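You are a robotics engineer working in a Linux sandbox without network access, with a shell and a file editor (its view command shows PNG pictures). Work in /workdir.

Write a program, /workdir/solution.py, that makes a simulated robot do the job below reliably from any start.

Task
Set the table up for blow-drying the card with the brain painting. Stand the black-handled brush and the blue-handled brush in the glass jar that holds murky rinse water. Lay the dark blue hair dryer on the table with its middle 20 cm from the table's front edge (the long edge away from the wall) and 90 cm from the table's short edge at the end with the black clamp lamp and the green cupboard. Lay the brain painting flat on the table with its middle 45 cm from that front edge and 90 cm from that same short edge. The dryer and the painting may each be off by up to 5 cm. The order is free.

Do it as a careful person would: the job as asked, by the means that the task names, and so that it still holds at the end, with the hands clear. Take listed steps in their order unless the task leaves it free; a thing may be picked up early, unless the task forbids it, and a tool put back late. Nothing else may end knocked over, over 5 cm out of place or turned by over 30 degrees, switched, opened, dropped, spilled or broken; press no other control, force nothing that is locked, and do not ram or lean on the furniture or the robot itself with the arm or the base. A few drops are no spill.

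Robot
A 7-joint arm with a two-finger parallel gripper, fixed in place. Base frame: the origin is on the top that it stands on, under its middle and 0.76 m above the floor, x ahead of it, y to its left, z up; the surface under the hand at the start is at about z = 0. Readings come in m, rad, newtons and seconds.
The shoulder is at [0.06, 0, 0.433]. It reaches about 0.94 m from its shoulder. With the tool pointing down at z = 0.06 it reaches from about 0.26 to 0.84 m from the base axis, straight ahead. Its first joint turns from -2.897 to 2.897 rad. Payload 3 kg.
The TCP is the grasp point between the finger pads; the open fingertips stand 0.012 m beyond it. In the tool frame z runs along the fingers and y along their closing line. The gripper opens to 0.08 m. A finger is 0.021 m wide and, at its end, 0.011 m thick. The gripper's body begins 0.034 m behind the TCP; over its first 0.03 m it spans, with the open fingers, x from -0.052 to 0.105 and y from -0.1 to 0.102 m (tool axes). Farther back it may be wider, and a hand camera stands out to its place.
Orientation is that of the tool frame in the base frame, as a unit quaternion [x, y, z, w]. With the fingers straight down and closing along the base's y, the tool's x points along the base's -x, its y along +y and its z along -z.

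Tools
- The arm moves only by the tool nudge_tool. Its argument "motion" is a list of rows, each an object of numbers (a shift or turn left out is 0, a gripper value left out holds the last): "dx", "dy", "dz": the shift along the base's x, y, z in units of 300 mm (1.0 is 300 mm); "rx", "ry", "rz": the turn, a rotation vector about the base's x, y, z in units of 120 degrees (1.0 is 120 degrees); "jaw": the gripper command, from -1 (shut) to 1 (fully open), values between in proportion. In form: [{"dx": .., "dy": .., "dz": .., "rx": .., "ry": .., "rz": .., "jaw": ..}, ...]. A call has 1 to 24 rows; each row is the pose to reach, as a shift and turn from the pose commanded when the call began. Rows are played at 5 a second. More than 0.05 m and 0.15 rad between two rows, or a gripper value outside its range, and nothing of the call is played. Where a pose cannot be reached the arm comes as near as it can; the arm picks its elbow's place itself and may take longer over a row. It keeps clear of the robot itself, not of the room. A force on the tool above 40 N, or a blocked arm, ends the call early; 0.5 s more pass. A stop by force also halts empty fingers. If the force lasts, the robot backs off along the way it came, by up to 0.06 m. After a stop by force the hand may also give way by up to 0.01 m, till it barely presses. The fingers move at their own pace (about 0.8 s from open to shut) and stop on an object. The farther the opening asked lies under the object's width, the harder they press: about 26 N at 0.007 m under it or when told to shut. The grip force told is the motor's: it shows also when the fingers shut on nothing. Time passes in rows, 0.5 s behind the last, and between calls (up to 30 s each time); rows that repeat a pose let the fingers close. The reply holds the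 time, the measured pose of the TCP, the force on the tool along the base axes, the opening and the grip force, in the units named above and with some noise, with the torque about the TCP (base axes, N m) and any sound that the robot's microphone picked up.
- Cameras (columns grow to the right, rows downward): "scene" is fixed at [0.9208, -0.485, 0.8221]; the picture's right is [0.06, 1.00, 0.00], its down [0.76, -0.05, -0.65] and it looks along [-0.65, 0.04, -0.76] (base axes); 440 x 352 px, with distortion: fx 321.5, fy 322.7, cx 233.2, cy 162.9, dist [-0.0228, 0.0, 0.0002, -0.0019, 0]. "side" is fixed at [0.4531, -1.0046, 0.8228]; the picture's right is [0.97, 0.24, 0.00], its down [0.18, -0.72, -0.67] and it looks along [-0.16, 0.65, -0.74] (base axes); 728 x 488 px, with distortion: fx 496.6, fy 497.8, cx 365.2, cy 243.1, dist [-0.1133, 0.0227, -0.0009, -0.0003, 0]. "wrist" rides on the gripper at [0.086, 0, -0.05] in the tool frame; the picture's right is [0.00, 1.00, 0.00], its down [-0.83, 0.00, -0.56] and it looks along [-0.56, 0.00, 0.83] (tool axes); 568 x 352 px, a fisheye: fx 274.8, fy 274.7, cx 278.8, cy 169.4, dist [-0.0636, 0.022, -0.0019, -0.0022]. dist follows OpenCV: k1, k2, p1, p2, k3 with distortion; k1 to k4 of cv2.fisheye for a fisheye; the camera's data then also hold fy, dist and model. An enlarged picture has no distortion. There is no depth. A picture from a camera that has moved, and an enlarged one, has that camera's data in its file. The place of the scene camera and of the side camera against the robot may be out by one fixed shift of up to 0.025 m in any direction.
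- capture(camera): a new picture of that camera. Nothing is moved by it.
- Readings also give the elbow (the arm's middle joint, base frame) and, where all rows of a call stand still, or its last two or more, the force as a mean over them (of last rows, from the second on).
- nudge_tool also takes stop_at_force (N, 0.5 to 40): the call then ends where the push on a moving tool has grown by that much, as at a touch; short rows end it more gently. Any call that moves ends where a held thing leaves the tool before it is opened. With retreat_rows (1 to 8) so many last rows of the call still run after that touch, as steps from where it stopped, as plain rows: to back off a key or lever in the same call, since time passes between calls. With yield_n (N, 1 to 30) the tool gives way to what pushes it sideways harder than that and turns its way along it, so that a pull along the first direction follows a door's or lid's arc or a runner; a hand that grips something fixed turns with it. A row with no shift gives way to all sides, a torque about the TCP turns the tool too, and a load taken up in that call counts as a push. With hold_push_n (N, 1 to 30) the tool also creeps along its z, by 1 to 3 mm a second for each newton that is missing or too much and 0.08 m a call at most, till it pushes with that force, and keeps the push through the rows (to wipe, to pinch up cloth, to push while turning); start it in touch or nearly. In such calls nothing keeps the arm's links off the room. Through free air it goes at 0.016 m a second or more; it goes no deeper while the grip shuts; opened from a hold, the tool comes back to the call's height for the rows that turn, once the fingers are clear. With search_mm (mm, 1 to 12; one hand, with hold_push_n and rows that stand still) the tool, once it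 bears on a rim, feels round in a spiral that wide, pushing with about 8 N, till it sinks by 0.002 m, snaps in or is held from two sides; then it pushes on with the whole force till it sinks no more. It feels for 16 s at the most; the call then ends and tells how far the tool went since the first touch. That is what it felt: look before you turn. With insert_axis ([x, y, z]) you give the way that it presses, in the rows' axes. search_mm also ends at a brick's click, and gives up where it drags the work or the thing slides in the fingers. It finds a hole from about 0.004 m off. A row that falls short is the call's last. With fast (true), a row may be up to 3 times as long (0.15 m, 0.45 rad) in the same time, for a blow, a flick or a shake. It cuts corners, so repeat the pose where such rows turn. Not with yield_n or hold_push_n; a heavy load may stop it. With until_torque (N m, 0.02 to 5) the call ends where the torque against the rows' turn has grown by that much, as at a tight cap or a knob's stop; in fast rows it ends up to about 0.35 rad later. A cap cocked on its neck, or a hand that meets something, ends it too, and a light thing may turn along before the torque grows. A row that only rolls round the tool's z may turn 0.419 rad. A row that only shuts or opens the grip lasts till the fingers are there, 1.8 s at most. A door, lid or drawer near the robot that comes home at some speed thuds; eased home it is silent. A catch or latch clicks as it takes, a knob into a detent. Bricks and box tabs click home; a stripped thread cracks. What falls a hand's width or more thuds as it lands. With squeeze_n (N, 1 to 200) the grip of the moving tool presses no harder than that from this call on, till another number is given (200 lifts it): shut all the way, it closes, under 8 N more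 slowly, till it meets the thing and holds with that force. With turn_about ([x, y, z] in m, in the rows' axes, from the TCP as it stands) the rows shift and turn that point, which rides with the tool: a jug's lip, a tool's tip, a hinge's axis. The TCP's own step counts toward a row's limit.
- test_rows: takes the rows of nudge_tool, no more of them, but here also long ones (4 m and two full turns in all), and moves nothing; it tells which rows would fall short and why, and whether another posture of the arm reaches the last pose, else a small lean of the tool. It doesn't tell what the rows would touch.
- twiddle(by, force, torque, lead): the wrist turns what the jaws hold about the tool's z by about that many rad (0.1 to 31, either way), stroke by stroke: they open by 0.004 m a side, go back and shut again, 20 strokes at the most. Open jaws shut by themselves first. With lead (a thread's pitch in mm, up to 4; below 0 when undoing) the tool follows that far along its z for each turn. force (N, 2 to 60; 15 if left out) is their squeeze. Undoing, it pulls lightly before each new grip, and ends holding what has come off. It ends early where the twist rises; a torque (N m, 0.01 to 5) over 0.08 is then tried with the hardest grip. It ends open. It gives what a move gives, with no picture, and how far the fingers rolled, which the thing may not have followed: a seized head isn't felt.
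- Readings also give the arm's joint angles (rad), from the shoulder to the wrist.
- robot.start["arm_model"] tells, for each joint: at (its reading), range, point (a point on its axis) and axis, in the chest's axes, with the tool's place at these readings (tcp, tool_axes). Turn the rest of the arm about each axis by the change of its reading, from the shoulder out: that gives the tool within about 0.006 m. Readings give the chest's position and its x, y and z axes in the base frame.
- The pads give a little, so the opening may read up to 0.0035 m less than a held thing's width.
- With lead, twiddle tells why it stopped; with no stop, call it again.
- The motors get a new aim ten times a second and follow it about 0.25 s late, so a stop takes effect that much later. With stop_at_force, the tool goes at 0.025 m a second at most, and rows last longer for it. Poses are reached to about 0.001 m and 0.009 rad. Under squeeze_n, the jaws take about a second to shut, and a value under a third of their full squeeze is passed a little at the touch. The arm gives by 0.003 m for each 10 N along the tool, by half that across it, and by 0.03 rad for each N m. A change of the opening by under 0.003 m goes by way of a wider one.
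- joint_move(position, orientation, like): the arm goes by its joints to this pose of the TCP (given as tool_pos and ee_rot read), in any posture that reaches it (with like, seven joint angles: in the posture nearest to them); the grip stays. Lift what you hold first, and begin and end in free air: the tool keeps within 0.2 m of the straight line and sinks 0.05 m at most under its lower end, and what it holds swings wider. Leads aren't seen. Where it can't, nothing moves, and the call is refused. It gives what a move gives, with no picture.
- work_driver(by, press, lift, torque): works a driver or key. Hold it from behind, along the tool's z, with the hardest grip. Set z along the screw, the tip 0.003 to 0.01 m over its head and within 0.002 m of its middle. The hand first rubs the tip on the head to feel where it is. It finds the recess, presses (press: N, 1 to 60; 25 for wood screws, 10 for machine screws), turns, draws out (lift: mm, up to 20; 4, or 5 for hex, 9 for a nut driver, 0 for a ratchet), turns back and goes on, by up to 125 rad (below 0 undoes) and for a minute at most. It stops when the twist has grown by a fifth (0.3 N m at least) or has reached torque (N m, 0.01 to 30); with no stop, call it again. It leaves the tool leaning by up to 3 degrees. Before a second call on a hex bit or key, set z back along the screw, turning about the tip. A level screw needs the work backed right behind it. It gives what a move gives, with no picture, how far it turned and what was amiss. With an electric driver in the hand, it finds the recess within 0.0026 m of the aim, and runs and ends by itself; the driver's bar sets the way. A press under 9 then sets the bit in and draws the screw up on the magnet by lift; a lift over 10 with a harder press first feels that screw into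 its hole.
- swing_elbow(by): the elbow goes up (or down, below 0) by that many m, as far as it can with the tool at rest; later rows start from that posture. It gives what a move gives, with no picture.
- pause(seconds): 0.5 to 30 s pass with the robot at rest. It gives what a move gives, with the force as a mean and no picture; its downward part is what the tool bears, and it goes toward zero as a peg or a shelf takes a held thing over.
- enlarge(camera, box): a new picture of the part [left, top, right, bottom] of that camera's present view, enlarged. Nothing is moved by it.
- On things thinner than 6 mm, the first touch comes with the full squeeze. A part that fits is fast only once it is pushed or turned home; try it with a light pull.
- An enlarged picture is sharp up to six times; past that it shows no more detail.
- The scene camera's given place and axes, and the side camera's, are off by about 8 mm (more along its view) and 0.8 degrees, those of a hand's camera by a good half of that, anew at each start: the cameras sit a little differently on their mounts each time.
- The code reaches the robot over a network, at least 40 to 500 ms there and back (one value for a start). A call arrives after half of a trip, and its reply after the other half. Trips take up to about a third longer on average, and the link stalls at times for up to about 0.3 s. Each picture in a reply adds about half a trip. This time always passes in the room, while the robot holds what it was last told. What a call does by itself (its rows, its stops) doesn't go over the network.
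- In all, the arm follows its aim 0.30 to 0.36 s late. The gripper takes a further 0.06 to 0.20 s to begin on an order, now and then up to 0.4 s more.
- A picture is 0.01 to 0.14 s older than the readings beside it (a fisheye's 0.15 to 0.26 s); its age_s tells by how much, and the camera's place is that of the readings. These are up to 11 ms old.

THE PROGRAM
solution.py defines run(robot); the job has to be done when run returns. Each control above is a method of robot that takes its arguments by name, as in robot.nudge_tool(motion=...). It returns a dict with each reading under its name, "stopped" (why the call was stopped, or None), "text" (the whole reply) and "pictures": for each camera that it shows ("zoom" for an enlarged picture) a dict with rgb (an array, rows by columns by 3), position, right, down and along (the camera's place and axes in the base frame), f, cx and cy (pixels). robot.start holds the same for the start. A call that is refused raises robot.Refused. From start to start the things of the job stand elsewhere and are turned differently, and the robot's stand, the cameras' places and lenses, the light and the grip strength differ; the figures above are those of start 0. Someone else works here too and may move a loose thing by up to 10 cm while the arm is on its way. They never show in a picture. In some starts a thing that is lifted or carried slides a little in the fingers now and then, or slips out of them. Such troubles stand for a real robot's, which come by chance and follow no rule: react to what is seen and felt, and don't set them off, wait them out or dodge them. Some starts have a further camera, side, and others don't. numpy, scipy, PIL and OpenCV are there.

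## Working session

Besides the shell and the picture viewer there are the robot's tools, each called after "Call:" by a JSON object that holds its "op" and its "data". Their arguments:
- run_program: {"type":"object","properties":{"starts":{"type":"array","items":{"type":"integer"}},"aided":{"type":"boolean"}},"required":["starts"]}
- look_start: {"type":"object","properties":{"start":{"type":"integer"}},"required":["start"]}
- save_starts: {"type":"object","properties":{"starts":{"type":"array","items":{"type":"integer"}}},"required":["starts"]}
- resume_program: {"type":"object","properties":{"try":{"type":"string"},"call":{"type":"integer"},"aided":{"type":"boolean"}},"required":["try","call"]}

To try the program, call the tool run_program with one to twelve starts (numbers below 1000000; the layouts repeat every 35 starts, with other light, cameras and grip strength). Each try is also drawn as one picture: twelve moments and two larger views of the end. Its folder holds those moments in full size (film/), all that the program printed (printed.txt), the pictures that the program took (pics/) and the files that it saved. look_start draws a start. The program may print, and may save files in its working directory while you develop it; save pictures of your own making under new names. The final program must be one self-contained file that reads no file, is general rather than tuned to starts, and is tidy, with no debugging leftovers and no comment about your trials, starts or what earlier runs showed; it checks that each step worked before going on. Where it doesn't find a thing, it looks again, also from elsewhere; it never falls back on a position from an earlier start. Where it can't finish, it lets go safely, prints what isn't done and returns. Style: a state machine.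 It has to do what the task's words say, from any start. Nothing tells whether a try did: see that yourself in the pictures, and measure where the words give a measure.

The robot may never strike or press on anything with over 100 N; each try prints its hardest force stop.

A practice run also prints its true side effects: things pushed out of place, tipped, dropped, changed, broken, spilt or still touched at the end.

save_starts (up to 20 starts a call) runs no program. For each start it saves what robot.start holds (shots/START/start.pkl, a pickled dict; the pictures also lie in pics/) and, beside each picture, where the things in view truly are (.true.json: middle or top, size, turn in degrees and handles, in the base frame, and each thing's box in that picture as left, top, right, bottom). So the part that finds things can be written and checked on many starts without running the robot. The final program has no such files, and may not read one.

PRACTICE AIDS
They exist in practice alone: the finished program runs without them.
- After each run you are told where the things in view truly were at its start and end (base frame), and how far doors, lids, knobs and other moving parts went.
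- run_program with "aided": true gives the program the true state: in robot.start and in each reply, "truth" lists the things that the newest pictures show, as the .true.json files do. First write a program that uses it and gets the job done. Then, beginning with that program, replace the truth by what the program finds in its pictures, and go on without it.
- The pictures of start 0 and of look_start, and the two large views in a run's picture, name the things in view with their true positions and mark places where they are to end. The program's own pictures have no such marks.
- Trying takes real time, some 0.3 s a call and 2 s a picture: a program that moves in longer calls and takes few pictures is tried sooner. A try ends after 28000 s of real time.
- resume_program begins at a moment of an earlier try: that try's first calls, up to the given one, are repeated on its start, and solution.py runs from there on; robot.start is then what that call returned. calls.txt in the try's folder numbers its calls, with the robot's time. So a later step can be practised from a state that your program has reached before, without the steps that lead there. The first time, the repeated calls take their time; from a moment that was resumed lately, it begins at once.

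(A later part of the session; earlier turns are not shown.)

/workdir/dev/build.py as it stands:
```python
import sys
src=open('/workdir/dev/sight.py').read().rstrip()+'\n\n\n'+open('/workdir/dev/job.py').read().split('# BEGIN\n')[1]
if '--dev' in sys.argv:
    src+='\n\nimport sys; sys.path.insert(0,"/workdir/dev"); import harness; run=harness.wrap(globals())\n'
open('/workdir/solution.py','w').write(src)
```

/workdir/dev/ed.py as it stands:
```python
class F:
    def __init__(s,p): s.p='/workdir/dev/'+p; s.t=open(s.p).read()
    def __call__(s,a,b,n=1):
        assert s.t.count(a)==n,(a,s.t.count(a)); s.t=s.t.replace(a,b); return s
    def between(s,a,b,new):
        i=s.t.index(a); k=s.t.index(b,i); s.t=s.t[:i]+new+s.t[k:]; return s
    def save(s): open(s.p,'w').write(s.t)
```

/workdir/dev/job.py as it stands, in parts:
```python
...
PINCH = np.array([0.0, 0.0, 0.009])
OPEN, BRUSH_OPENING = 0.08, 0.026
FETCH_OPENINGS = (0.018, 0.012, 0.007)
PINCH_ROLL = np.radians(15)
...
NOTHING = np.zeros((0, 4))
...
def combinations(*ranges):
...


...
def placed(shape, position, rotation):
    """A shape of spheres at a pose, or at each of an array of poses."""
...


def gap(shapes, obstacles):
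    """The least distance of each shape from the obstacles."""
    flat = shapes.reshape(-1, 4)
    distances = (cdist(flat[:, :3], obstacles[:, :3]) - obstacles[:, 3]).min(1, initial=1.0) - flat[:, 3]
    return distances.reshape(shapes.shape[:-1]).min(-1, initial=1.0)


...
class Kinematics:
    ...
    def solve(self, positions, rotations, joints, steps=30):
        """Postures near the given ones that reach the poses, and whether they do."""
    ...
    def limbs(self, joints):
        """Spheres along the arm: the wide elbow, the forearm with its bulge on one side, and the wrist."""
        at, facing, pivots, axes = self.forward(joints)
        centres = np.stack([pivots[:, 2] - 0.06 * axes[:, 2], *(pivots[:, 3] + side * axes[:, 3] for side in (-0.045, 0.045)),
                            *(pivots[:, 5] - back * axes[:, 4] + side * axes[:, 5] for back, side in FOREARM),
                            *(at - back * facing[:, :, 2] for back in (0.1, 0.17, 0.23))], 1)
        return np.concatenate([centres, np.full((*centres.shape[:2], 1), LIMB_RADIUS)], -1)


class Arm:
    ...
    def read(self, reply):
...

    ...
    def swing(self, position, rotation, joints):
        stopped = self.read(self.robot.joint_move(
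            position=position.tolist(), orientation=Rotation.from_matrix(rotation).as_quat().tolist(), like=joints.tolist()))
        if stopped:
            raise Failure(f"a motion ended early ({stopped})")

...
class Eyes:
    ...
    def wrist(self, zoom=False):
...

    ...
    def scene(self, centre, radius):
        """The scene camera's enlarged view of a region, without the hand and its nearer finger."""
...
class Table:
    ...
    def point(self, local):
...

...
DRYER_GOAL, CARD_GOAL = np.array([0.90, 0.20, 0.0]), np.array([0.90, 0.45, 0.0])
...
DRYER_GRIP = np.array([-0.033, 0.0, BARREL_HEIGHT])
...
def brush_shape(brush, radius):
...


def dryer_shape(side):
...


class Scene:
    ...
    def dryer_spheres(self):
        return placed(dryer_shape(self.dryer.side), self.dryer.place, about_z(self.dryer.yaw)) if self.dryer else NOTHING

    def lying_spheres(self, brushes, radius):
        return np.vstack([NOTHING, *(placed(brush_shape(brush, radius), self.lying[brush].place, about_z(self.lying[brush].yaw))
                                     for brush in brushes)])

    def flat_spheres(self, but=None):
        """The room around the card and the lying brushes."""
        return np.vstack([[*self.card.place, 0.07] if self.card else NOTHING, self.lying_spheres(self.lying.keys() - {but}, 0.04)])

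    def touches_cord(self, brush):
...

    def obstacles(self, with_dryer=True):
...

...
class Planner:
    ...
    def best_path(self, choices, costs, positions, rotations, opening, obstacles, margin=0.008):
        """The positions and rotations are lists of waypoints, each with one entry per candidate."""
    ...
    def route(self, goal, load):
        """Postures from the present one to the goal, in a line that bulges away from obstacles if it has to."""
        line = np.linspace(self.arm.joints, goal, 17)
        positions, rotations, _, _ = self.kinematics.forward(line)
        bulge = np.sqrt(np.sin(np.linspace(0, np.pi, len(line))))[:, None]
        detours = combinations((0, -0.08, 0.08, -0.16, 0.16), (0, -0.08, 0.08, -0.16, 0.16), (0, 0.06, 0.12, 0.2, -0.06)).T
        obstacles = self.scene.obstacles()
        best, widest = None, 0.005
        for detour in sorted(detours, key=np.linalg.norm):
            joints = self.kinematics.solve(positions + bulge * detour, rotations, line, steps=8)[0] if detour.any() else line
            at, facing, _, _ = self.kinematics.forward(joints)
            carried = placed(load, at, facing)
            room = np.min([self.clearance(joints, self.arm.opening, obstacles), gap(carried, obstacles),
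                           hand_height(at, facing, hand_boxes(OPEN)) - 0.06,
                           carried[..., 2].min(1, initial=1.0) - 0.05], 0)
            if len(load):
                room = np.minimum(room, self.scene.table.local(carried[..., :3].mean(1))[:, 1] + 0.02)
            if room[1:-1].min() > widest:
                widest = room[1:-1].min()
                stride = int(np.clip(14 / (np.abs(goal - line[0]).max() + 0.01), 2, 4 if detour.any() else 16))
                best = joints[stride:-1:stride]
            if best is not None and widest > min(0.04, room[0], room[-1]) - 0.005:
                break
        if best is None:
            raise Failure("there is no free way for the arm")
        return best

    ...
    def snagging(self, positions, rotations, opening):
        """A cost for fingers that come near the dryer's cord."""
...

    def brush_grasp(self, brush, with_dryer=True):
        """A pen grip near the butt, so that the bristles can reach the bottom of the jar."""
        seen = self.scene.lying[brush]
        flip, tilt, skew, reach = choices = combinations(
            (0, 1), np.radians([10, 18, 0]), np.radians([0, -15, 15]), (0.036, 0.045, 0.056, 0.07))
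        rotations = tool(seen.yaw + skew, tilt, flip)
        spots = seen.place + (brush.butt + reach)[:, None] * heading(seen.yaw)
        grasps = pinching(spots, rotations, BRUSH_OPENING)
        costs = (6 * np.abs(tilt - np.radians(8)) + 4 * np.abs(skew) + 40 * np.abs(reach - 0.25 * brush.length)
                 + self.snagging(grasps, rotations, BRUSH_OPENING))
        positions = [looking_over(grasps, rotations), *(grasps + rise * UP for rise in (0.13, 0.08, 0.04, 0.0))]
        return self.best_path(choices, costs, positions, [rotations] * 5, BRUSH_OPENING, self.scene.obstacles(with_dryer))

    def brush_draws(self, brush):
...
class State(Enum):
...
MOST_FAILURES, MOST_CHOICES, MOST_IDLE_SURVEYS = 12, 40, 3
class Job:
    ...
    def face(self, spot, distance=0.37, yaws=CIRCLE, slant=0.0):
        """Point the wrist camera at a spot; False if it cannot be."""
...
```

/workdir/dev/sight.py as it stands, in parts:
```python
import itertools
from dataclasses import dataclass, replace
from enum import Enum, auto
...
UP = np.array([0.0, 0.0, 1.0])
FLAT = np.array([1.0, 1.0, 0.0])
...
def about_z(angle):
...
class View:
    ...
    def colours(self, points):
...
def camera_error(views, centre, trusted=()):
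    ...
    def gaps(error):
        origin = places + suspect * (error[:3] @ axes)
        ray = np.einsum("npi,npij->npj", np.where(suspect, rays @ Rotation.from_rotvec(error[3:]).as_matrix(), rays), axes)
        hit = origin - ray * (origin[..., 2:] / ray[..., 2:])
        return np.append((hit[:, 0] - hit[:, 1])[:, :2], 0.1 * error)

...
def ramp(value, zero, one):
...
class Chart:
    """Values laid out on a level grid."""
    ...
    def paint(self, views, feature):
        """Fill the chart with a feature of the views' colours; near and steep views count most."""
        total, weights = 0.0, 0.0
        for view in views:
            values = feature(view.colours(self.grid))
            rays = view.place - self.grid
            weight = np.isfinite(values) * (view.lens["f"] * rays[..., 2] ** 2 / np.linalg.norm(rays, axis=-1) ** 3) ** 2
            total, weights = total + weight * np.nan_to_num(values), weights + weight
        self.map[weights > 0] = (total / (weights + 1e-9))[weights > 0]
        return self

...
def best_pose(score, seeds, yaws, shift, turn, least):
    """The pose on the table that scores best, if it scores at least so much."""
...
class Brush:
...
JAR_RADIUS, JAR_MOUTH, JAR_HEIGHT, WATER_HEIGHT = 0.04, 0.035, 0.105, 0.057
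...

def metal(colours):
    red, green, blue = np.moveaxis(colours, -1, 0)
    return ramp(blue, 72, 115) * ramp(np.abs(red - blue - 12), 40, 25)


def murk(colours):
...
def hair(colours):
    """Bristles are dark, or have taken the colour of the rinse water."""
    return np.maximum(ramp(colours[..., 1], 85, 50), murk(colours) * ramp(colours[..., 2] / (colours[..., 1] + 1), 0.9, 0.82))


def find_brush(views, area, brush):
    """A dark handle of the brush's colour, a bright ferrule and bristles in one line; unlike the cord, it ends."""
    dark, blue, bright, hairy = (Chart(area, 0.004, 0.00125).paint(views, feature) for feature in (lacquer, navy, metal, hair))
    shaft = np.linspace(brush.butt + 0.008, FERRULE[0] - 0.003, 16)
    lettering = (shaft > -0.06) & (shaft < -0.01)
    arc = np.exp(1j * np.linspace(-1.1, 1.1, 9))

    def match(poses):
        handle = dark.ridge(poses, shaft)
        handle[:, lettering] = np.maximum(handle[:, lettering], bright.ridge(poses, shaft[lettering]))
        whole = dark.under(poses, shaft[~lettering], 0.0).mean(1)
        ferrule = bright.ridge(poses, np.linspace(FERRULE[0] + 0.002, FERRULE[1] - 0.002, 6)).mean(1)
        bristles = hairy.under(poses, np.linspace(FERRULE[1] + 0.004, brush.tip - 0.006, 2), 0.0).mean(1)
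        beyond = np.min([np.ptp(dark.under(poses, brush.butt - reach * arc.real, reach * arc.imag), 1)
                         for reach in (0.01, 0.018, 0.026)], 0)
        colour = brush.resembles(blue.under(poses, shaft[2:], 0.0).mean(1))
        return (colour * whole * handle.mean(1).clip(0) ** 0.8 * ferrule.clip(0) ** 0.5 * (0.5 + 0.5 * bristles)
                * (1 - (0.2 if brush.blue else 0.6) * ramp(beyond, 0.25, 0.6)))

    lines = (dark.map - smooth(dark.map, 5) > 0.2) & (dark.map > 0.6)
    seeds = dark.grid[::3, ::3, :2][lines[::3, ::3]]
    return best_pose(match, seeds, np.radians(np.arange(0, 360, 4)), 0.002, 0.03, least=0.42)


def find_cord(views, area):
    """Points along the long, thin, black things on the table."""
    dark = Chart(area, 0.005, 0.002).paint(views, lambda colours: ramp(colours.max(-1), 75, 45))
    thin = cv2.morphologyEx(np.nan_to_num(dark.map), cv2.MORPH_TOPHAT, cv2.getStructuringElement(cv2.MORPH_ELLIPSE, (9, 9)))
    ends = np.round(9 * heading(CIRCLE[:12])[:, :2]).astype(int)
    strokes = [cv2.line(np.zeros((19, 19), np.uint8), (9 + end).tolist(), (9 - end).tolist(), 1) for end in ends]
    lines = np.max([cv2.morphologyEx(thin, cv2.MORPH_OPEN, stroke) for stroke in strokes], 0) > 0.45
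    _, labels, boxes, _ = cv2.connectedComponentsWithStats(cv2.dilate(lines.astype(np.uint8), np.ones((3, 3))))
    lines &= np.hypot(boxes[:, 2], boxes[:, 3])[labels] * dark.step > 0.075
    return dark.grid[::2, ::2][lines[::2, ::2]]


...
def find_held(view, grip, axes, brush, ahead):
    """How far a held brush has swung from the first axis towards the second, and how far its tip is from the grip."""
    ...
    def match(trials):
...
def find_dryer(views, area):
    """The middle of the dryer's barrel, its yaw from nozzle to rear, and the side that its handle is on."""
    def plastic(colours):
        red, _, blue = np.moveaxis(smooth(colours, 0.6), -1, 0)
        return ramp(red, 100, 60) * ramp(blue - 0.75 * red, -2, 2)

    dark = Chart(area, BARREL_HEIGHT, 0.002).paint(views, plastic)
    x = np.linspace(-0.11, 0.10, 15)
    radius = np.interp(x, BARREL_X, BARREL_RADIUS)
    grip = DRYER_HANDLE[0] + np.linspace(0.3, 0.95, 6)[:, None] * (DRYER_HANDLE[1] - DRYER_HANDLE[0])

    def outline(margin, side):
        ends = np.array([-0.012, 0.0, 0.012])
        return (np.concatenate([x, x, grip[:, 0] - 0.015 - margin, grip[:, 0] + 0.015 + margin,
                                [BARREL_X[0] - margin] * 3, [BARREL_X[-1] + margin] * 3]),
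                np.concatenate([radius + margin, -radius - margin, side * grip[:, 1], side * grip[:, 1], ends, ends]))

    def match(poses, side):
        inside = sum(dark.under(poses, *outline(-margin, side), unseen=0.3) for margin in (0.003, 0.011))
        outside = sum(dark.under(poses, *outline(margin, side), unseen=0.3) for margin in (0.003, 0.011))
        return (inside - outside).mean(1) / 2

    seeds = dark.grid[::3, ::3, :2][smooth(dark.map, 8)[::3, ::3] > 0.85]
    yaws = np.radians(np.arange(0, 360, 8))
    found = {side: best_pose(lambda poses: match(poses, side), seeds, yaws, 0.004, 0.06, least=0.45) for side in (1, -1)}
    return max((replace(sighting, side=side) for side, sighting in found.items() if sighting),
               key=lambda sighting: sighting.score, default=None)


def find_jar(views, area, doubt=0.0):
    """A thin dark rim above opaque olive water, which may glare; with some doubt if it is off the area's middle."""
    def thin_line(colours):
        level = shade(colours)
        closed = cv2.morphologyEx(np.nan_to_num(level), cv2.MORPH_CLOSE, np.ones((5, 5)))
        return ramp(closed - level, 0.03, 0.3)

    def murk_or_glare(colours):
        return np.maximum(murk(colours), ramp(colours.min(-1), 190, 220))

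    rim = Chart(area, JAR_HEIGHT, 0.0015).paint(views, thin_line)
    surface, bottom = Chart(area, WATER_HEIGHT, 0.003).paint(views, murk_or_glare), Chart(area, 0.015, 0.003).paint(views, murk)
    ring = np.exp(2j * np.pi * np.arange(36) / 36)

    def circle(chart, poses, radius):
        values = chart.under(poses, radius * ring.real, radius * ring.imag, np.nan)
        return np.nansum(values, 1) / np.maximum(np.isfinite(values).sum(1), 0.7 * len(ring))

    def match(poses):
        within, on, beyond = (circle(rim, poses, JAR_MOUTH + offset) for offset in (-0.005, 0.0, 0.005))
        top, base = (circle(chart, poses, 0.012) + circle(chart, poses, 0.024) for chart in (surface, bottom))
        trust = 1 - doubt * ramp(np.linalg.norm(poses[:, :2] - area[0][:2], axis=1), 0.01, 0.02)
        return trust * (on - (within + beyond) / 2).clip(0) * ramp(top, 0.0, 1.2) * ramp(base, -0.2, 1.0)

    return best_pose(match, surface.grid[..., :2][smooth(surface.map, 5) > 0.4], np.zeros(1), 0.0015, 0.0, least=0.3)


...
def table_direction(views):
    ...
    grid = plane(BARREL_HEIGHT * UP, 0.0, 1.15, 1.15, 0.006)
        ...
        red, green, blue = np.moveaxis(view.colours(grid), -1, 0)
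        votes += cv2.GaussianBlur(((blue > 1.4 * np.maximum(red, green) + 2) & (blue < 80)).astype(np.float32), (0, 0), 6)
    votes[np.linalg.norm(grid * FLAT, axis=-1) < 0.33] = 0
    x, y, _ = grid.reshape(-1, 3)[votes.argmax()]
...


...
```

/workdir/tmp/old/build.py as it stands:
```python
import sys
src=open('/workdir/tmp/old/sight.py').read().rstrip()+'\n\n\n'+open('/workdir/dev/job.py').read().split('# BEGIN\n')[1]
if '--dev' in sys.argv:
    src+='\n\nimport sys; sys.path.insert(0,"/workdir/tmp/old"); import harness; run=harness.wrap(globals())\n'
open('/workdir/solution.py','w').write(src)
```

```bash
cd /workdir; sed -n 481,960p dev/job.py
```

```text
            return None
        draw, flip, tilt, roll, along = choices = combinations(
            range(len(draws)), (0, 1), np.radians([0, -10, 10, -20, 20]), np.radians([0, -10, 10, -14, 14, -18, 18]),
            (0.0, -0.015, 0.03, -0.045, brush.butt + 0.04))
        shifts = draws[draw.astype(int)]
        rotations, pen = tool(seen.yaw, tilt, flip, roll), tool(seen.yaw, 0.0, flip)
        grasps = pinching(seen.place + along[:, None] * heading(seen.yaw), rotations, FETCH_OPENINGS[0])
        track = np.linspace(grasps, grasps + shifts, 3)
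        costs = (draw_costs[draw.astype(int)] + 2 * np.abs(tilt) + np.abs(roll) * (8 + 400 * np.abs(along))
                 + 15 * np.abs(along) + 3 * (np.abs(roll) > PINCH_ROLL) + self.snagging(grasps, rotations, FETCH_OPENINGS[0]))
        positions = [looking_over(grasps, rotations), grasps + 0.13 * UP, *track, track[-1] + 0.13 * UP,
                     pinching(seen.place + (brush.butt + 0.045) * heading(seen.yaw) + shifts, pen, BRUSH_OPENING)]
        return self.best_path(choices, costs, positions, [rotations] * 6 + [pen], BRUSH_OPENING, self.scene.obstacles())

    def insertion(self, hold, camera):
        """Above the jar, down into it and away, with the held brush side-on to the scene camera and in its sight."""
        scene, jar = self.scene, self.scene.jar.place
        yaw, lean, aside, depth = choices = combinations(
            CIRCLE, np.radians([15, 5, 25]), (0.0, -0.013, 0.013), (0.018, 0.035, 0.05))
        rotations = tool(yaw, np.arcsin(hold.direction[2]) + lean - np.pi / 2, hold.direction[0] > 0)
        above = jar + aside[:, None] * heading(yaw + np.pi / 2) + 0.135 * UP - rotations @ hold.tip
        inside = above + 0.045 * np.tan(lean)[:, None] * heading(yaw) + (depth - 0.135)[:, None] * UP
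        away = inside - 0.09 * rotations[:, :, 2]
        crowding = np.min([gap(placed(hold.spheres(), position, rotations), scene.standing_spheres())
                           for position in np.linspace(above, inside, 6)], 0)
        sight = np.vstack([spheres(spot, spot + 0.3 * unit(camera - spot), 0.0, 12)
                           for spot in jar + np.outer((0.1, 0.16, 0.22), UP)])
        side_on = np.abs(heading(yaw + np.pi / 2) @ unit((camera - jar) * FLAT))
        others = [scene.table.point(DRYER_GOAL), *(seen.place for seen in (scene.dryer, *scene.lying.values()) if seen)]
        overhang = cdist(jar - 0.07 * heading(yaw), others).min(1)
        costs = (3 * np.abs(lean - np.radians(15)) + 20 * np.abs(aside) + 40 * depth + 2 * ramp(crowding, 0.004, -0.006)
                 + 3 * ramp(hand_gap(above, rotations, HAND, sight), 0.035, 0.0) + 2 * ramp(side_on, 0.75, 0.2)
                 + ramp(overhang, 0.25, 0.1))
        return self.best_path(choices, costs, [above, (above + inside) / 2, inside, away, away + 0.05 * UP],
                              [rotations] * 5, BRUSH_OPENING, scene.obstacles())

    def dryer_grasps(self):
        """Grips on the barrel's waist, as deep as the palm allows: their costs, positions and rotations."""
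        seen = self.scene.dryer
        flip, tilt, roll = combinations((0, 1), np.radians([15, 8, 0]), np.radians([0, -12, 12, -24, 24, -34, 34]))
        rotations = tool(seen.yaw, tilt, flip, roll)
        waist = np.tile(seen.place + about_z(seen.yaw) @ DRYER_GRIP, (len(flip), 1))
        back = 0.001 - hand_gap(waist, rotations, HAND, self.scene.dryer_spheres())
        positions = waist - back[:, None] * rotations[:, :, 2]
        fit = (back < 0.007) & (hand_height(positions, rotations, hand_boxes(OPEN)) > 0.003)
        return (3 * np.abs(roll) - tilt)[fit], positions[fit], rotations[fit]

    def dryer_carries(self, hindered, turning):
        """Ways to carry the dryer to its goal, or else aside from the grasps it hinders: costs, and poses along each.

        Turning points the handle, and with it the cord, away from the card's goal.
        """
        scene, table, seen = self.scene, self.scene.table, self.scene.dryer
        shape = dryer_shape(seen.side)
        spots = [DRYER_GOAL]
        if hindered:
            spots += list(combinations(np.arange(0.6, 1.11, 0.07), np.arange(0.12, 0.45, 0.07), [0.0]).T)
        present = wrap(seen.yaw - table.yaw - seen.side * np.radians(81))
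        spot, handle, lift = combinations(
            range(len(spots)), np.radians(np.arange(-180, 46, 15)) if turning else [present], (0.05, 0.13, 0.22))
        turn = handle - present
        end = table.point(np.array(spots)[spot.astype(int)]) - about_z(seen.yaw + turn) @ (seen.side * DRYER_MIDDLE)
        start, end = seen.place + about_z(seen.yaw) @ DRYER_GRIP * FLAT, end + about_z(seen.yaw + turn) @ DRYER_GRIP * FLAT
        outward = start - self.kinematics.pivots[0] * FLAT
        drawn = start - np.clip(np.linalg.norm(outward) - EASY_REACH, 0.0, 0.06) * unit(outward)
        track = [np.tile(start, (len(end), 1)), *(np.linspace(drawn, end, 7) + lift[:, None] * UP), end]
        turns = np.outer(turn, [0.0, *np.linspace(0, 1, 7), 1.0])
        places = np.stack(track, 1) - about_z(seen.yaw + turns) @ DRYER_GRIP * FLAT
        bodies = placed(shape, places, about_z(seen.yaw + turns))
        across = table.local(bodies[:, -1, :, :3])[..., 1]
        room = gap(bodies, np.vstack([scene.jar_spheres(), scene.standing_spheres()]))
        free = (room[:, 1:].min(1) > np.minimum(0.03, room[:, 0] - 0.005)) & (across.min(1) > 0.05) & (across.max(1) < 0.5)
        free &= gap(bodies[:, -1], scene.flat_spheres()) > 0
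        for grasp in hindered:
            free &= hand_gap(grasp.positions[-1], grasp.rotations[-1], hand_boxes(OPEN), bodies[:, -1]) > 0.04
        costs = (1.2 * (np.abs(handle) - 0.4).clip(0) + 0.3 * np.abs(turn) + 25 * lift + 4 * (spot > 0)
                 + 3 * np.linalg.norm(end - start, axis=1))
        return costs[free], places[free], turns[free]

    def dryer_move(self, hindered, turning):
        """Down to the grip, up and in from the edge of the arm's reach, across, down and away."""
        grasp_costs, grasps, grasp_rotations = self.dryer_grasps()
        carry_costs, places, turns = self.dryer_carries(hindered, turning)
        if not len(grasp_costs) or not len(carry_costs):
            return None
        grasp, carry = choices = combinations(range(len(grasp_costs)), np.argsort(carry_costs)[:150]).astype(int)
        rotations = list((about_z(turns[carry]) @ grasp_rotations[grasp, None]).swapaxes(0, 1))
        offsets = about_z(turns[carry]) @ (grasps[grasp] - self.scene.dryer.place)[:, None, :, None]
        positions = list((places[carry] + offsets[..., 0]).swapaxes(0, 1))
        hover, away = (positions[k] - 0.16 * rotations[k][:, :, 2] for k in (0, -1))
        return self.best_path(choices, grasp_costs[grasp] + carry_costs[carry], [hover, *positions, away],
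                              [rotations[0], *rotations, rotations[-1]], OPEN, self.scene.obstacles(with_dryer=False))

    def card_slide(self):
        """Down onto two opposite corners of the card, across to its goal and up."""
        seen = self.scene.card
        corner, off = choices = combinations(np.radians([45, 135, 225, 315]), np.radians([0, -12, 12]))
        yaw = seen.yaw + corner + off
        start, end = (np.tile(place + 0.014 * UP, (len(yaw), 1)) for place in (seen.place, self.scene.table.point(CARD_GOAL)))
        costs = 5 * np.abs(off) + self.snagging(start, tool(yaw), OPEN)
        positions = [start + 0.14 * UP, *np.linspace(start, end, 4), end + 0.14 * UP]
        return self.best_path(choices, costs, positions, [tool(yaw)] * 6, OPEN, self.scene.obstacles())


class State(Enum):
    FIND_TABLE = auto()
    SURVEY = auto()
    CHOOSE = auto()
    FETCH_BRUSH = auto()
    GRASP_BRUSH = auto()
    STAND_BRUSH = auto()
    GRASP_DRYER = auto()
    LAY_DRYER = auto()
    SLIDE_CARD = auto()
    RECOVER = auto()
    FINISH = auto()


TABLE_VIEWS = ((0.52, -0.14, 0), (0.52, -0.32, 90), (0.3, -0.4, -90), (0.1, -0.42, -135), (-0.05, -0.42, -90))
SURVEY_SPOTS = (((0.53, 0.15), (0.8, 0.12), (1.05, 0.2), (0.9, 0.46), (0.62, 0.45)),
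                ((0.36, 0.12), (0.67, 0.2), (0.93, 0.12), (1.15, 0.4), (0.86, 0.34), (0.76, 0.56), (0.48, 0.4)))
CLEAR_HEIGHT = 0.26
TOLERANCE, LAST_TOLERANCE = 0.025, 0.045
MOST_FAILURES, MOST_CHOICES, MOST_IDLE_SURVEYS = 12, 40, 3


class Job:
    """One method for each state; each returns the next state or raises Failure."""

    def __init__(self, robot):
        self.robot = robot
        self.arm = Arm(robot)
        self.eyes = Eyes(robot, self.arm)
        self.scene = Scene()
        self.planner = Planner(Kinematics(robot.start), self.arm, self.scene)
        self.direction = self.path = self.brush = self.hold = None
        self.table_shots = []
        self.carrying_dryer = False
        self.failures = self.choices = self.idle_surveys = self.dryer_lays = 0

    def travel(self, path):
        """Go through free air to the start of a path."""
        if path is None:
            raise Failure("the arm finds no pose for the next step")
        postures = self.planner.route(path.joints, self.hold.spheres() if self.hold else NOTHING)
        if len(postures):
            for position, rotation, joints in zip(*self.planner.kinematics.forward(postures)[:2], postures):
                self.arm.swing(position, rotation, joints)
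        self.arm.swing(path.positions[0], path.rotations[0], path.joints)

    def face(self, spot, distance=0.37, yaws=CIRCLE, slant=0.0):
        """Point the wrist camera at a spot; False if it cannot be."""
        path = self.planner.viewpoint(spot, distance, yaws, slant)
        if path:
            self.travel(path)
        return bool(path)

    def look_for(self, find, near):
        """Look down on a place and find a thing around it."""
        return find([self.eyes.wrist(), self.eyes.wrist(zoom=True)], (near, 0.0, 0.28, 0.28)) if self.face(near) else None

    def hover(self, known, find, symmetry=1, rough=False):
        """Look at a thing from the start of its path and trim the path to it; False if it has been moved.

        The view of a large thing from there is rough: it only tells whether to look again from above.
        """
        def turn(seen):
            return wrap(symmetry * (seen.yaw - known.yaw)) / symmetry

        def unmoved(seen, slack=0.01):
            return seen and np.linalg.norm(seen.place - known.place) < slack and abs(turn(seen)) < 0.12

        self.travel(self.path)
        seen = find([self.eyes.wrist()], (known.place, 0.0, 0.24, 0.24))
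        if rough and unmoved(seen, 0.02):
            seen = known
        if not unmoved(seen):
            seen = self.look_for(find, known.place)
            if not seen:
                raise Failure("a thing is no longer where it was seen")
            if not unmoved(seen):
                known.place, known.yaw, known.side = seen.place, seen.yaw, seen.side
                return False
            self.travel(self.path)
        self.path.positions = seen.place + (self.path.positions - known.place) @ about_z(turn(seen)).T
        self.path.rotations = about_z(turn(seen)) @ self.path.rotations
        known.place, known.yaw = seen.place, seen.yaw
        self.idle_surveys = 0
        return True

    def inspect_jar(self):
        """Look at the jar from three sides to see which brushes stand in it."""
        scene, views, yaws = self.scene, [], CIRCLE
        while len(views) < 3 and self.face(scene.jar.place + 0.1 * UP, 0.3, yaws, np.radians(20)):
            views.append(self.eyes.wrist(zoom=True))
            yaws = yaws[np.abs(wrap(yaws - np.arctan2(*(scene.jar.place - views[-1].place)[1::-1]))) > np.radians(70)]
        if len(views) < 2:
            raise Failure("the jar cannot be looked at")
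        scene.jar = find_jar(views, (scene.jar.place, 0.0, 0.16, 0.16)) or scene.jar
        found = {brush: find_standing(views, scene.jar.place, brush) for brush in BRUSHES if brush not in scene.lying}
        scene.standing = {brush: ends for brush, ends in found.items() if ends is not None}

    def head_for_table(self):
        """Find roughly where the table runs, and bring the hand over it, away from the lamps."""
        pictures = self.robot.start["pictures"]
        self.direction = table_direction([View(pictures["scene"]), View(pictures["wrist"])])
        if self.direction is None:
            self.arm.move(self.arm.position, about_z(np.radians(50)) @ self.arm.rotation)
            self.direction = table_direction([View(pictures["scene"]), self.eyes.wrist()])
        if self.direction is None:
            raise Failure("the hair dryer is not in sight")
        radius = np.linalg.norm(self.arm.position * FLAT)
        if wrap(np.arctan2(*self.arm.position[1::-1]) - self.direction) > np.radians(-10):
            self.arm.move(radius * heading(self.direction - np.radians(10)) + self.arm.position[2] * UP)

    def find_table(self):
        """Calibrate the cameras on the table's stains, and find its front edge and the short edge by the robot."""
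        if self.direction is None:
            self.head_for_table()
        ahead = about_z(self.direction)
        for x, y, yaw in TABLE_VIEWS:
            spot = ahead @ [x, y, 0] + min(self.failures, 2) * self.planner.random.uniform(-0.04, 0.04, 3) * FLAT
            if self.face(spot, 0.45, self.direction + np.radians([yaw, yaw - 15, yaw + 15])):
                self.table_shots.append(self.eyes.shoot())
        self.eyes.wrist_error = np.zeros(6)
        error = camera_error([self.eyes.develop(shot) for shot in self.table_shots], ahead @ [0.4, -0.2, 0])
        if error is None:
            raise Failure("the wrist camera's views of the table do not agree")
        self.eyes.wrist_error = error
        views = [self.eyes.develop(shot) for shot in self.table_shots]
        front = find_edge(views, (ahead @ [0.35, -0.42, 0], self.direction, 0.35, 0.25), np.radians(span(25, 0.5)))
        if not front:
            raise Failure("the table's front edge is not in sight")
        along, across = heading(front.yaw), heading(front.yaw + np.pi / 2)
        foot = (front.place @ across) * across
        for back, inward, yaw in ((0.15, 0.05, 180), (0.1, 0.1, 135)):
            if self.face(foot - back * along + inward * across, 0.42, front.yaw + np.radians([yaw, yaw + 20]), 0.3):
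                views.append(self.eyes.wrist())
        short = find_edge(views, (foot - 0.25 * along + 0.1 * across, front.yaw - np.pi / 2, 0.09, 0.3), np.zeros(1))
        if not short:
            raise Failure("the table's short edge is not in sight")
        self.scene.table = Table(foot + (short.place @ along) * along, front.yaw)
        error = camera_error([self.eyes.overview()], self.scene.table.point([0.7, 0.25, 0]), views)
        if error is not None:
            self.eyes.scene_error = error
        return State.SURVEY

    def survey(self):
        """Look the table over and find everything anew; repeated surveys look from other places."""
        scene, wide, close = self.scene, [], []
        for spot in SURVEY_SPOTS[self.idle_surveys % 2]:
            if self.face(scene.table.point([*spot, 0])):
                wide.append(self.eyes.wrist())
                close.append(self.eyes.wrist(zoom=True))
        area = (scene.table.point([0.78, 0.35, 0]), scene.table.yaw, 0.52, 0.37)
        scene.dryer, scene.card, scene.jar = (find(wide + close, area) for find in (find_dryer, find_card, find_jar))
        if scene.dryer:
            scene.dryer = self.look_for(find_dryer, scene.dryer.place) or scene.dryer
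        if scene.jar:
            self.inspect_jar()
        for view in close:
            view.hide_spheres(np.vstack([scene.dryer_spheres(), scene.standing_spheres()]))
        before_palette = (scene.table.point([0.78, 0.3, 0]), scene.table.yaw, 0.52, 0.33)
        found = {brush: find_brush(close, before_palette, brush) for brush in BRUSHES if brush not in scene.standing}
        scene.lying = {brush: seen for brush, seen in found.items() if seen}
        cord = np.pad(find_cord(close, area), ((0, 0), (0, 1)))
        scene.cord = cord[gap(cord[:, None], scene.lying_spheres(scene.lying, 0.012)) > 0]
        self.idle_surveys += 1
        return State.CHOOSE

    def choose(self):
        """The brushes come first, as the dryer might cover them; the card comes last, as the cord might drag it."""
        scene, planner = self.scene, self.planner
        self.choices += 1
        if not scene.remaining(TOLERANCE):
            return State.FINISH if self.idle_surveys else State.SURVEY
        if self.choices > MOST_CHOICES:
            return State.FINISH
        if not (scene.jar and scene.dryer) and self.idle_surveys < 2:
            return State.SURVEY
        lying = list(scene.lying) if scene.jar else []
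        for plan, state, brushes in ((planner.brush_grasp, State.GRASP_BRUSH, itertools.filterfalse(scene.touches_cord, lying)),
                                     (planner.brush_fetch, State.FETCH_BRUSH, lying),
                                     (planner.brush_grasp, State.GRASP_BRUSH, filter(scene.touches_cord, lying))):
            for self.brush in brushes:
                self.path = plan(self.brush)
                if self.path:
                    return state
        if len(scene.lying) + len(scene.standing) < len(BRUSHES) and self.idle_surveys < 2:
            return State.SURVEY
        hindered = list(filter(None, (planner.brush_grasp(brush, with_dryer=False) for brush in lying)))
        if scene.dryer and (hindered or not scene.dryer_is_placed(TOLERANCE)):
            sprung_back = self.dryer_lays >= 2 and scene.dryer_is_placed(0.12) and not hindered
            self.path = planner.dryer_move(hindered, turning=not sprung_back)
            if self.path:
                return State.GRASP_DRYER
        if scene.card and not scene.card_is_placed(TOLERANCE):
            self.path = planner.card_slide()
            if self.path:
                return State.SLIDE_CARD
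        return State.SURVEY if self.idle_surveys < MOST_IDLE_SURVEYS else State.FINISH

    def fetch_brush(self):
        """Draw a brush along the table, out from under the cord or into reach; a grip that leans far only cages it."""
        arm, path, seen = self.arm, self.path, self.scene.lying[self.brush]
        if not self.hover(seen, partial(find_brush, brush=self.brush)):
            return State.CHOOSE
        _, _, _, roll, along = path.choice
        arm.move(path.positions[1], path.rotations[1])
        for opening in FETCH_OPENINGS:
            arm.grip(opening)
            arm.touch_down(pinching(seen.place + along * heading(seen.yaw), arm.rotation, opening))
            arm.move(arm.position + 0.001 * UP)
        if abs(roll) < PINCH_ROLL:
            arm.grip(0.003)
            arm.move(arm.position + 0.003 * UP)
        arm.move(arm.position + path.positions[4] - path.positions[2], step=0.008)
        arm.grip(FETCH_OPENINGS[1])
        arm.move(path.positions[5], step=0.015)
        arm.grip(OPEN)
        self.survey()
        if np.linalg.norm(self.scene.lying.get(self.brush, seen).place - seen.place) < 0.015:
            raise Failure(f"the {self.brush.name} has not come along")
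        return State.CHOOSE

    def grasp_brush(self):
        arm, brush, path, seen = self.arm, self.brush, self.path, self.scene.lying[self.brush]
        if not self.hover(seen, partial(find_brush, brush=brush)):
            return State.CHOOSE
        arm.move(path.positions[1], path.rotations[1])
        arm.grip(BRUSH_OPENING)
        arm.touch_down(path.positions[-1])
        arm.grip(0.0)
        if not 0.0015 < arm.opening < 0.009:
            raise Failure(f"the fingers have not closed on the {brush.name}")
        _, _, skew, reach = path.choice
        self.hold = Hold(brush, brush.length - reach, heading(seen.yaw + skew) @ arm.rotation)
        del self.scene.lying[brush]
        arm.move(path.positions[1], step=0.02)
        return State.STAND_BRUSH

    def watch_jar(self):
        """The scene camera's view of the jar and the hand, and where the jar is in it if it has been moved."""
        known = self.scene.jar.place
        view = self.eyes.scene(known + (self.arm.position[2] / 2) * UP, 0.2)
        seen = find_jar([view], (known, 0.0, 0.16, 0.16), doubt=0.35)
        return view, seen if seen and np.linalg.norm(seen.place - known) > 0.008 else None

    def lined_up(self):
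        """Check that the jar and the held brush are as planned; note it where they are not."""
        arm, hold, scene = self.arm, self.hold, self.scene
        view, moved = self.watch_jar()
        if moved:
            scene.standing = {brush: ends + moved.place - scene.jar.place for brush, ends in scene.standing.items()}
            scene.jar = moved
        view.hide_spheres(COLUMN)
        axes = np.array([hold.direction, np.cross([0.0, 1.0, 0.0], hold.direction)])
        swing, ahead = find_held(view, arm.position + arm.rotation @ PINCH, axes @ arm.rotation.T, hold.brush, hold.ahead)
        slid = abs(swing) > 0.07 or abs(ahead - hold.ahead) > 0.018
        if slid:
            self.hold = Hold(hold.brush, ahead, heading(swing)[:2] @ axes)
        return not (moved or slid)

    def stand_brush(self):
        arm, brush = self.arm, self.brush
        for tries_left in reversed(range(5)):
            path = self.planner.insertion(self.hold, self.eyes.overview().place)
            self.travel(path)
            if arm.opening < 0.0015:
                raise Failure(f"the {brush.name} has slipped out")
            if self.lined_up():
                arm.feel(path.positions[2], 3, 0.02)
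                if not (tries_left and self.watch_jar()[1]):
                    break
                arm.move(path.positions[0], step=0.015)
        else:
            raise Failure(f"the {brush.name} cannot be lined up with the jar")
        arm.grip(BRUSH_OPENING)
        self.hold = None
        arm.move(path.positions[3], step=0.015)
        arm.move(path.positions[4])
        arm.grip(OPEN)
        self.inspect_jar()
        if brush not in self.scene.standing:
            raise Failure(f"the {brush.name} is not seen standing in the jar")
        return State.CHOOSE

    def grasp_dryer(self):
        arm, path = self.arm, self.path
        if not self.hover(self.scene.dryer, find_dryer, rough=True):
            return State.CHOOSE
        arm.move(path.positions[0], path.rotations[0])
        arm.feel(path.positions[1], 5, 0.008)
        arm.grip(0.0)
        if not 0.05 < arm.opening < 0.075:
            raise Failure("the fingers have not closed on the dryer's waist")
        self.carrying_dryer = True
        arm.move(path.positions[2], step=0.012)
        return State.LAY_DRYER

    def lay_dryer(self):
        arm, path = self.arm, self.path
        for position, rotation in zip(path.positions[4:-2:2], path.rotations[4:-2:2]):
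            arm.move(position, rotation, step=0.02)
        self.set_dryer_down()
        arm.move(path.positions[-1])
        self.dryer_lays += 1
        return State.SURVEY

    def set_dryer_down(self):
        self.arm.feel(self.arm.position * FLAT + (self.path.positions[1, 2] - 0.003) * UP, 7, 0.04)
        self.arm.grip(OPEN)
        self.carrying_dryer = False

    def slide_card(self):
        arm, path, goal = self.arm, self.path, self.scene.table.point(CARD_GOAL)
        if not self.hover(self.scene.card, find_card, symmetry=4):
            return State.CHOOSE
        arm.move(path.positions[0], path.rotations[0])
        arm.touch_down(path.positions[1])
        arm.move(goal + arm.position[2] * UP, step=0.008, hold_push_n=5)
        arm.move(arm.position + 0.14 * UP)
        self.scene.card = find_card([self.eyes.wrist()], (goal, 0.0, 0.24, 0.24))
        if not self.scene.card_is_placed(TOLERANCE):
            raise Failure("the card has not come along to its place")
        return State.CHOOSE

    def let_go(self):
        """Set down what the hand holds, and lift the open hand clear."""
        arm = self.arm
        try:
            if self.carrying_dryer and arm.opening > 0.02:
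                self.set_dryer_down()
            elif self.hold and arm.opening > 0.0015:
                arm.move(arm.position * FLAT + max(arm.position[2], CLEAR_HEIGHT) * UP, step=0.015)
                self.travel(self.path)
                arm.move(self.path.positions[1])
                arm.feel(self.path.positions[-1], 4, 0.02)
        finally:
            self.hold, self.carrying_dryer = None, False
            arm.grip(BRUSH_OPENING if arm.opening < BRUSH_OPENING + 0.005 else OPEN)
            if arm.position[2] < 0.2:
                arm.play(arm.position - 0.08 * arm.rotation[:, 2], arm.rotation, 0.015)
                arm.play(arm.position * FLAT + CLEAR_HEIGHT * UP, arm.rotation, 0.02)
            arm.grip(OPEN)

    def recover(self):
        self.let_go()
        if self.failures >= MOST_FAILURES:
            return State.FINISH
        return State.SURVEY if self.scene.table else State.FIND_TABLE

    def step(self, state):
        try:
            return getattr(self, state.name.lower())()
        except (Failure, self.robot.Refused) as failure:
            print(f"{state.name}: {failure}")
            self.failures += 1
            self.planner.variety = min(0.4 * self.failures, 1.5)
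            return State.RECOVER if self.failures <= MOST_FAILURES + 1 else State.FINISH


def run(robot):
    job = Job(robot)
    state = State.FIND_TABLE
    while state is not State.FINISH:
        state = job.step(state)
    remaining = job.scene.remaining(LAST_TOLERANCE)
    print("Not done: " + "; ".join(remaining) if remaining else "Done.")
```

```bash
cd /workdir; python3 dev/build.py; awk 'length>120 {print FILENAME":"FNR": "length}' dev/sight.py dev/job.py; python3 - <<'E'
import ast,re,collections
s=open('/workdir/solution.py').read()
t=ast.parse(s)
names=[]
for n in ast.walk(t):
    if isinstance(n,(ast.FunctionDef,ast.ClassDef)): names.append(n.name)
    elif isinstance(n,ast.Name) and isinstance(n.ctx,ast.Store): names.append(n.id)
    elif isinstance(n,ast.alias): names.append((n.asname or n.name))
    elif isinstance(n,ast.Attribute) and isinstance(n.ctx,ast.Store): names.append(n.attr)
    elif isinstance(n,ast.arg): names.append(n.arg)
for n in sorted(set(names)):
    c=len(re.findall(r'\b'+re.escape(n)+r'\b',s))
    if c<2: print(n,c)
# per-function unused locals/args
for f in ast.walk(t):
    if isinstance(f,ast.FunctionDef):
        st={n.id for n in ast.walk(f) if isinstance(n,ast.Name) and isinstance(n.ctx,ast.Store)}|{a.arg for a in f.args.args}
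        ld={n.id for n in ast.walk(f) if isinstance(n,ast.Name) and isinstance(n.ctx,ast.Load)}
        u=st-ld-{'_','self'}
        if u: print(f.name,u)
E
```

```text
dev/sight.py:146: 123
dev/sight.py:181: 121
dev/sight.py:279: 126
dev/sight.py:284: 127
dev/sight.py:309: 124
dev/sight.py:390: 121
dev/sight.py:406: 128
dev/sight.py:449: 122
dev/job.py:141: 126
dev/job.py:196: 125
dev/job.py:307: 121
dev/job.py:310: 128
dev/job.py:315: 131
dev/job.py:412: 123
dev/job.py:416: 125
dev/job.py:457: 122
dev/job.py:490: 126
dev/job.py:543: 123
dev/job.py:552: 123
dev/job.py:579: 126
dev/job.py:640: 122
dev/job.py:762: 128
dev/job.py:838: 122
choose 1
fetch_brush 1
find_table 1
grasp_brush 1
grasp_dryer 1
lay_dryer 1
recover 1
slide_card 1
stand_brush 1
metal {'green'}
```

```bash
cd /workdir/dev; cp sight.py ../tmp/sight_v8.py; cp job.py ../tmp/job_v8.py; cp ../solution.py ../tmp/sol_v8.py; python3 - <<'E'
from ed import F
s=F('sight.py')
s('''        ray = np.einsum("npi,npij->npj", np.where(suspect, rays @ Rotation.from_rotvec(error[3:]).as_matrix(), rays), axes)
''','''        turned = np.where(suspect, rays @ Rotation.from_rotvec(error[3:]).as_matrix(), rays)
        ray = np.einsum("npi,npij->npj", turned, axes)
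''')
s('''            weight = np.isfinite(values) * (view.lens["f"] * rays[..., 2] ** 2 / np.linalg.norm(rays, axis=-1) ** 3) ** 2
''','''            detail = view.lens["f"] * rays[..., 2] ** 2 / np.linalg.norm(rays, axis=-1) ** 3
            weight = np.isfinite(values) * detail ** 2
''')
s('''    return np.maximum(ramp(colours[..., 1], 85, 50), murk(colours) * ramp(colours[..., 2] / (colours[..., 1] + 1), 0.9, 0.82))
''','''    _, green, blue = np.moveaxis(colours, -1, 0)
    return np.maximum(ramp(green, 85, 50), murk(colours) * ramp(blue / (green + 1), 0.9, 0.82))
''')
s('''    dark, blue, bright, hairy = (Chart(area, 0.004, 0.00125).paint(views, feature) for feature in (lacquer, navy, metal, hair))
''','''    dark, blue, bright, hairy = (Chart(area, 0.004, 0.00125).paint(views, feature)
                                 for feature in (lacquer, navy, metal, hair))
''')
s('''    thin = cv2.morphologyEx(np.nan_to_num(dark.map), cv2.MORPH_TOPHAT, cv2.getStructuringElement(cv2.MORPH_ELLIPSE, (9, 9)))
''','''    disc = cv2.getStructuringElement(cv2.MORPH_ELLIPSE, (9, 9))
    thin = cv2.morphologyEx(np.nan_to_num(dark.map), cv2.MORPH_TOPHAT, disc)
''')
s('''    found = {side: best_pose(lambda poses: match(poses, side), seeds, yaws, 0.004, 0.06, least=0.45) for side in (1, -1)}
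''','''    found = {side: best_pose(partial(match, side=side), seeds, yaws, 0.004, 0.06, least=0.45) for side in (1, -1)}
''')
s('''    surface, bottom = Chart(area, WATER_HEIGHT, 0.003).paint(views, murk_or_glare), Chart(area, 0.015, 0.003).paint(views, murk)
''','''    surface = Chart(area, WATER_HEIGHT, 0.003).paint(views, murk_or_glare)
    bottom = Chart(area, 0.015, 0.003).paint(views, murk)
''')
s('''        votes += cv2.GaussianBlur(((blue > 1.4 * np.maximum(red, green) + 2) & (blue < 80)).astype(np.float32), (0, 0), 6)
''','''        dark_blue = (blue > 1.4 * np.maximum(red, green) + 2) & (blue < 80)
        votes += cv2.GaussianBlur(dark_blue.astype(np.float32), (0, 0), 6)
''')
s('''def metal(colours):
    red, green, blue''','''def metal(colours):
    red, _, blue''')
s.save()
j=F('job.py')
j('''        centres = np.stack([pivots[:, 2] - 0.06 * axes[:, 2], *(pivots[:, 3] + side * axes[:, 3] for side in (-0.045, 0.045)),
''','''        centres = np.stack([pivots[:, 2] - 0.06 * axes[:, 2],
                            *(pivots[:, 3] + side * axes[:, 3] for side in (-0.045, 0.045)),
''')
j('''        stopped = self.read(self.robot.joint_move(
            position=position.tolist(), orientation=Rotation.from_matrix(rotation).as_quat().tolist(), like=joints.tolist()))
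''','''        stopped = self.read(self.robot.joint_move(
            position=position.tolist(), orientation=Rotation.from_matrix(rotation).as_quat().tolist(),
            like=joints.tolist()))
''')
j('''        return placed(dryer_shape(self.dryer.side), self.dryer.place, about_z(self.dryer.yaw)) if self.dryer else NOTHING
''','''        return self.dryer.occupying(dryer_shape(self.dryer.side)) if self.dryer else NOTHING
'''.replace('self.dryer.occupying(dryer_shape(self.dryer.side))','as_seen(dryer_shape(self.dryer.side), self.dryer)'))
j('''        return np.vstack([NOTHING, *(placed(brush_shape(brush, radius), self.lying[brush].place, about_z(self.lying[brush].yaw))
                                     for brush in brushes)])
''','''        return np.vstack([NOTHING, *(as_seen(brush_shape(brush, radius), self.lying[brush]) for brush in brushes)])
''')
j('''def gap(shapes, obstacles):''','''def as_seen(shape, sighting):
    return placed(shape, sighting.place, about_z(sighting.yaw))


def gap(shapes, obstacles):''')
j('''        return np.vstack([[*self.card.place, 0.07] if self.card else NOTHING, self.lying_spheres(self.lying.keys() - {but}, 0.04)])
''','''        card = [*self.card.place, 0.07] if self.card else NOTHING
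        return np.vstack([card, self.lying_spheres(self.lying.keys() - {but}, 0.04)])
''')
j('''        detours = combinations((0, -0.08, 0.08, -0.16, 0.16), (0, -0.08, 0.08, -0.16, 0.16), (0, 0.06, 0.12, 0.2, -0.06)).T
''','''        aside = (0, -0.08, 0.08, -0.16, 0.16)
        detours = combinations(aside, aside, (0, 0.06, 0.12, 0.2, -0.06)).T
''')
j('''            joints = self.kinematics.solve(positions + bulge * detour, rotations, line, steps=8)[0] if detour.any() else line
''','''            joints = line
            if detour.any():
                joints, _ = self.kinematics.solve(positions + bulge * detour, rotations, line, steps=8)
''')
j('''        return self.best_path(choices, costs, positions, [rotations] * 5, BRUSH_OPENING, self.scene.obstacles(with_dryer))
''','''        obstacles = self.scene.obstacles(with_dryer)
        return self.best_path(choices, costs, positions, [rotations] * 5, BRUSH_OPENING, obstacles)
''')
j('''                 + 15 * np.abs(along) + 3 * (np.abs(roll) > PINCH_ROLL) + self.snagging(grasps, rotations, FETCH_OPENINGS[0]))
''','''                 + 15 * np.abs(along) + 3 * (np.abs(roll) > PINCH_ROLL)
                 + self.snagging(grasps, rotations, FETCH_OPENINGS[0]))
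''')
j('''        start, end = seen.place + about_z(seen.yaw) @ DRYER_GRIP * FLAT, end + about_z(seen.yaw + turn) @ DRYER_GRIP * FLAT
''','''        end = end + about_z(seen.yaw + turn) @ DRYER_GRIP * FLAT
        start = seen.place + about_z(seen.yaw) @ DRYER_GRIP * FLAT
''')
j('''        free = (room[:, 1:].min(1) > np.minimum(0.03, room[:, 0] - 0.005)) & (across.min(1) > 0.05) & (across.max(1) < 0.5)
        free &= gap(bodies[:, -1], scene.flat_spheres()) > 0
''','''        free = room[:, 1:].min(1) > np.minimum(0.03, room[:, 0] - 0.005)
        free &= (across.min(1) > 0.05) & (across.max(1) < 0.5) & (gap(bodies[:, -1], scene.flat_spheres()) > 0)
''')
j('''        start, end = (np.tile(place + 0.014 * UP, (len(yaw), 1)) for place in (seen.place, self.scene.table.point(CARD_GOAL)))
''','''        start, end = (np.tile(place + 0.014 * UP, (len(yaw), 1))
                      for place in (seen.place, self.scene.table.point(CARD_GOAL)))
''')
j('''        return find([self.eyes.wrist(), self.eyes.wrist(zoom=True)], (near, 0.0, 0.28, 0.28)) if self.face(near) else None
''','''        if not self.face(near):
            return None
        return find([self.eyes.wrist(), self.eyes.wrist(zoom=True)], (near, 0.0, 0.28, 0.28))
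''')
j('''        for plan, state, brushes in ((planner.brush_grasp, State.GRASP_BRUSH, itertools.filterfalse(scene.touches_cord, lying)),
                                     (planner.brush_fetch, State.FETCH_BRUSH, lying),
                                     (planner.brush_grasp, State.GRASP_BRUSH, filter(scene.touches_cord, lying))):
''','''        at_cord = [brush for brush in lying if scene.touches_cord(brush)]
        clear = [brush for brush in lying if brush not in at_cord]
        for plan, state, brushes in ((planner.brush_grasp, State.GRASP_BRUSH, clear),
                                     (planner.brush_fetch, State.FETCH_BRUSH, lying),
                                     (planner.brush_grasp, State.GRASP_BRUSH, at_cord)):
''')
j('''        swing, ahead = find_held(view, arm.position + arm.rotation @ PINCH, axes @ arm.rotation.T, hold.brush, hold.ahead)
''','''        grip = arm.position + arm.rotation @ PINCH
        swing, ahead = find_held(view, grip, axes @ arm.rotation.T, hold.brush, hold.ahead)
''')
j('MOST_FAILURES, MOST_CHOICES, MOST_IDLE_SURVEYS = 12, 40, 3','MOST_FAILURES, MOST_CHOICES, MOST_IDLE_SURVEYS = 20, 60, 3')
j.save()
s=F('sight.py')
s('''import itertools
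from dataclasses''','''"""Sets the table up for blow-drying the brain painting.

A state machine finds the table's edges, surveys the table with the wrist camera, stands the two brushes in the jar,
lays the hair dryer at its place and slides the painting to its place. Each step is checked, and the job ends with a
survey that sees everything done.
"""
import itertools
from dataclasses''').save()
E
cd ..; python3 dev/build.py; awk 'length>120 {print FILENAME":"FNR": "length}' solution.py; diff tmp/sol_v8.py solution.py | grep -c '^[<>]'; python3 -c "import solution"; grep -n 'open(\|harness\|truth\|#' solution.py
```

```text
87
```

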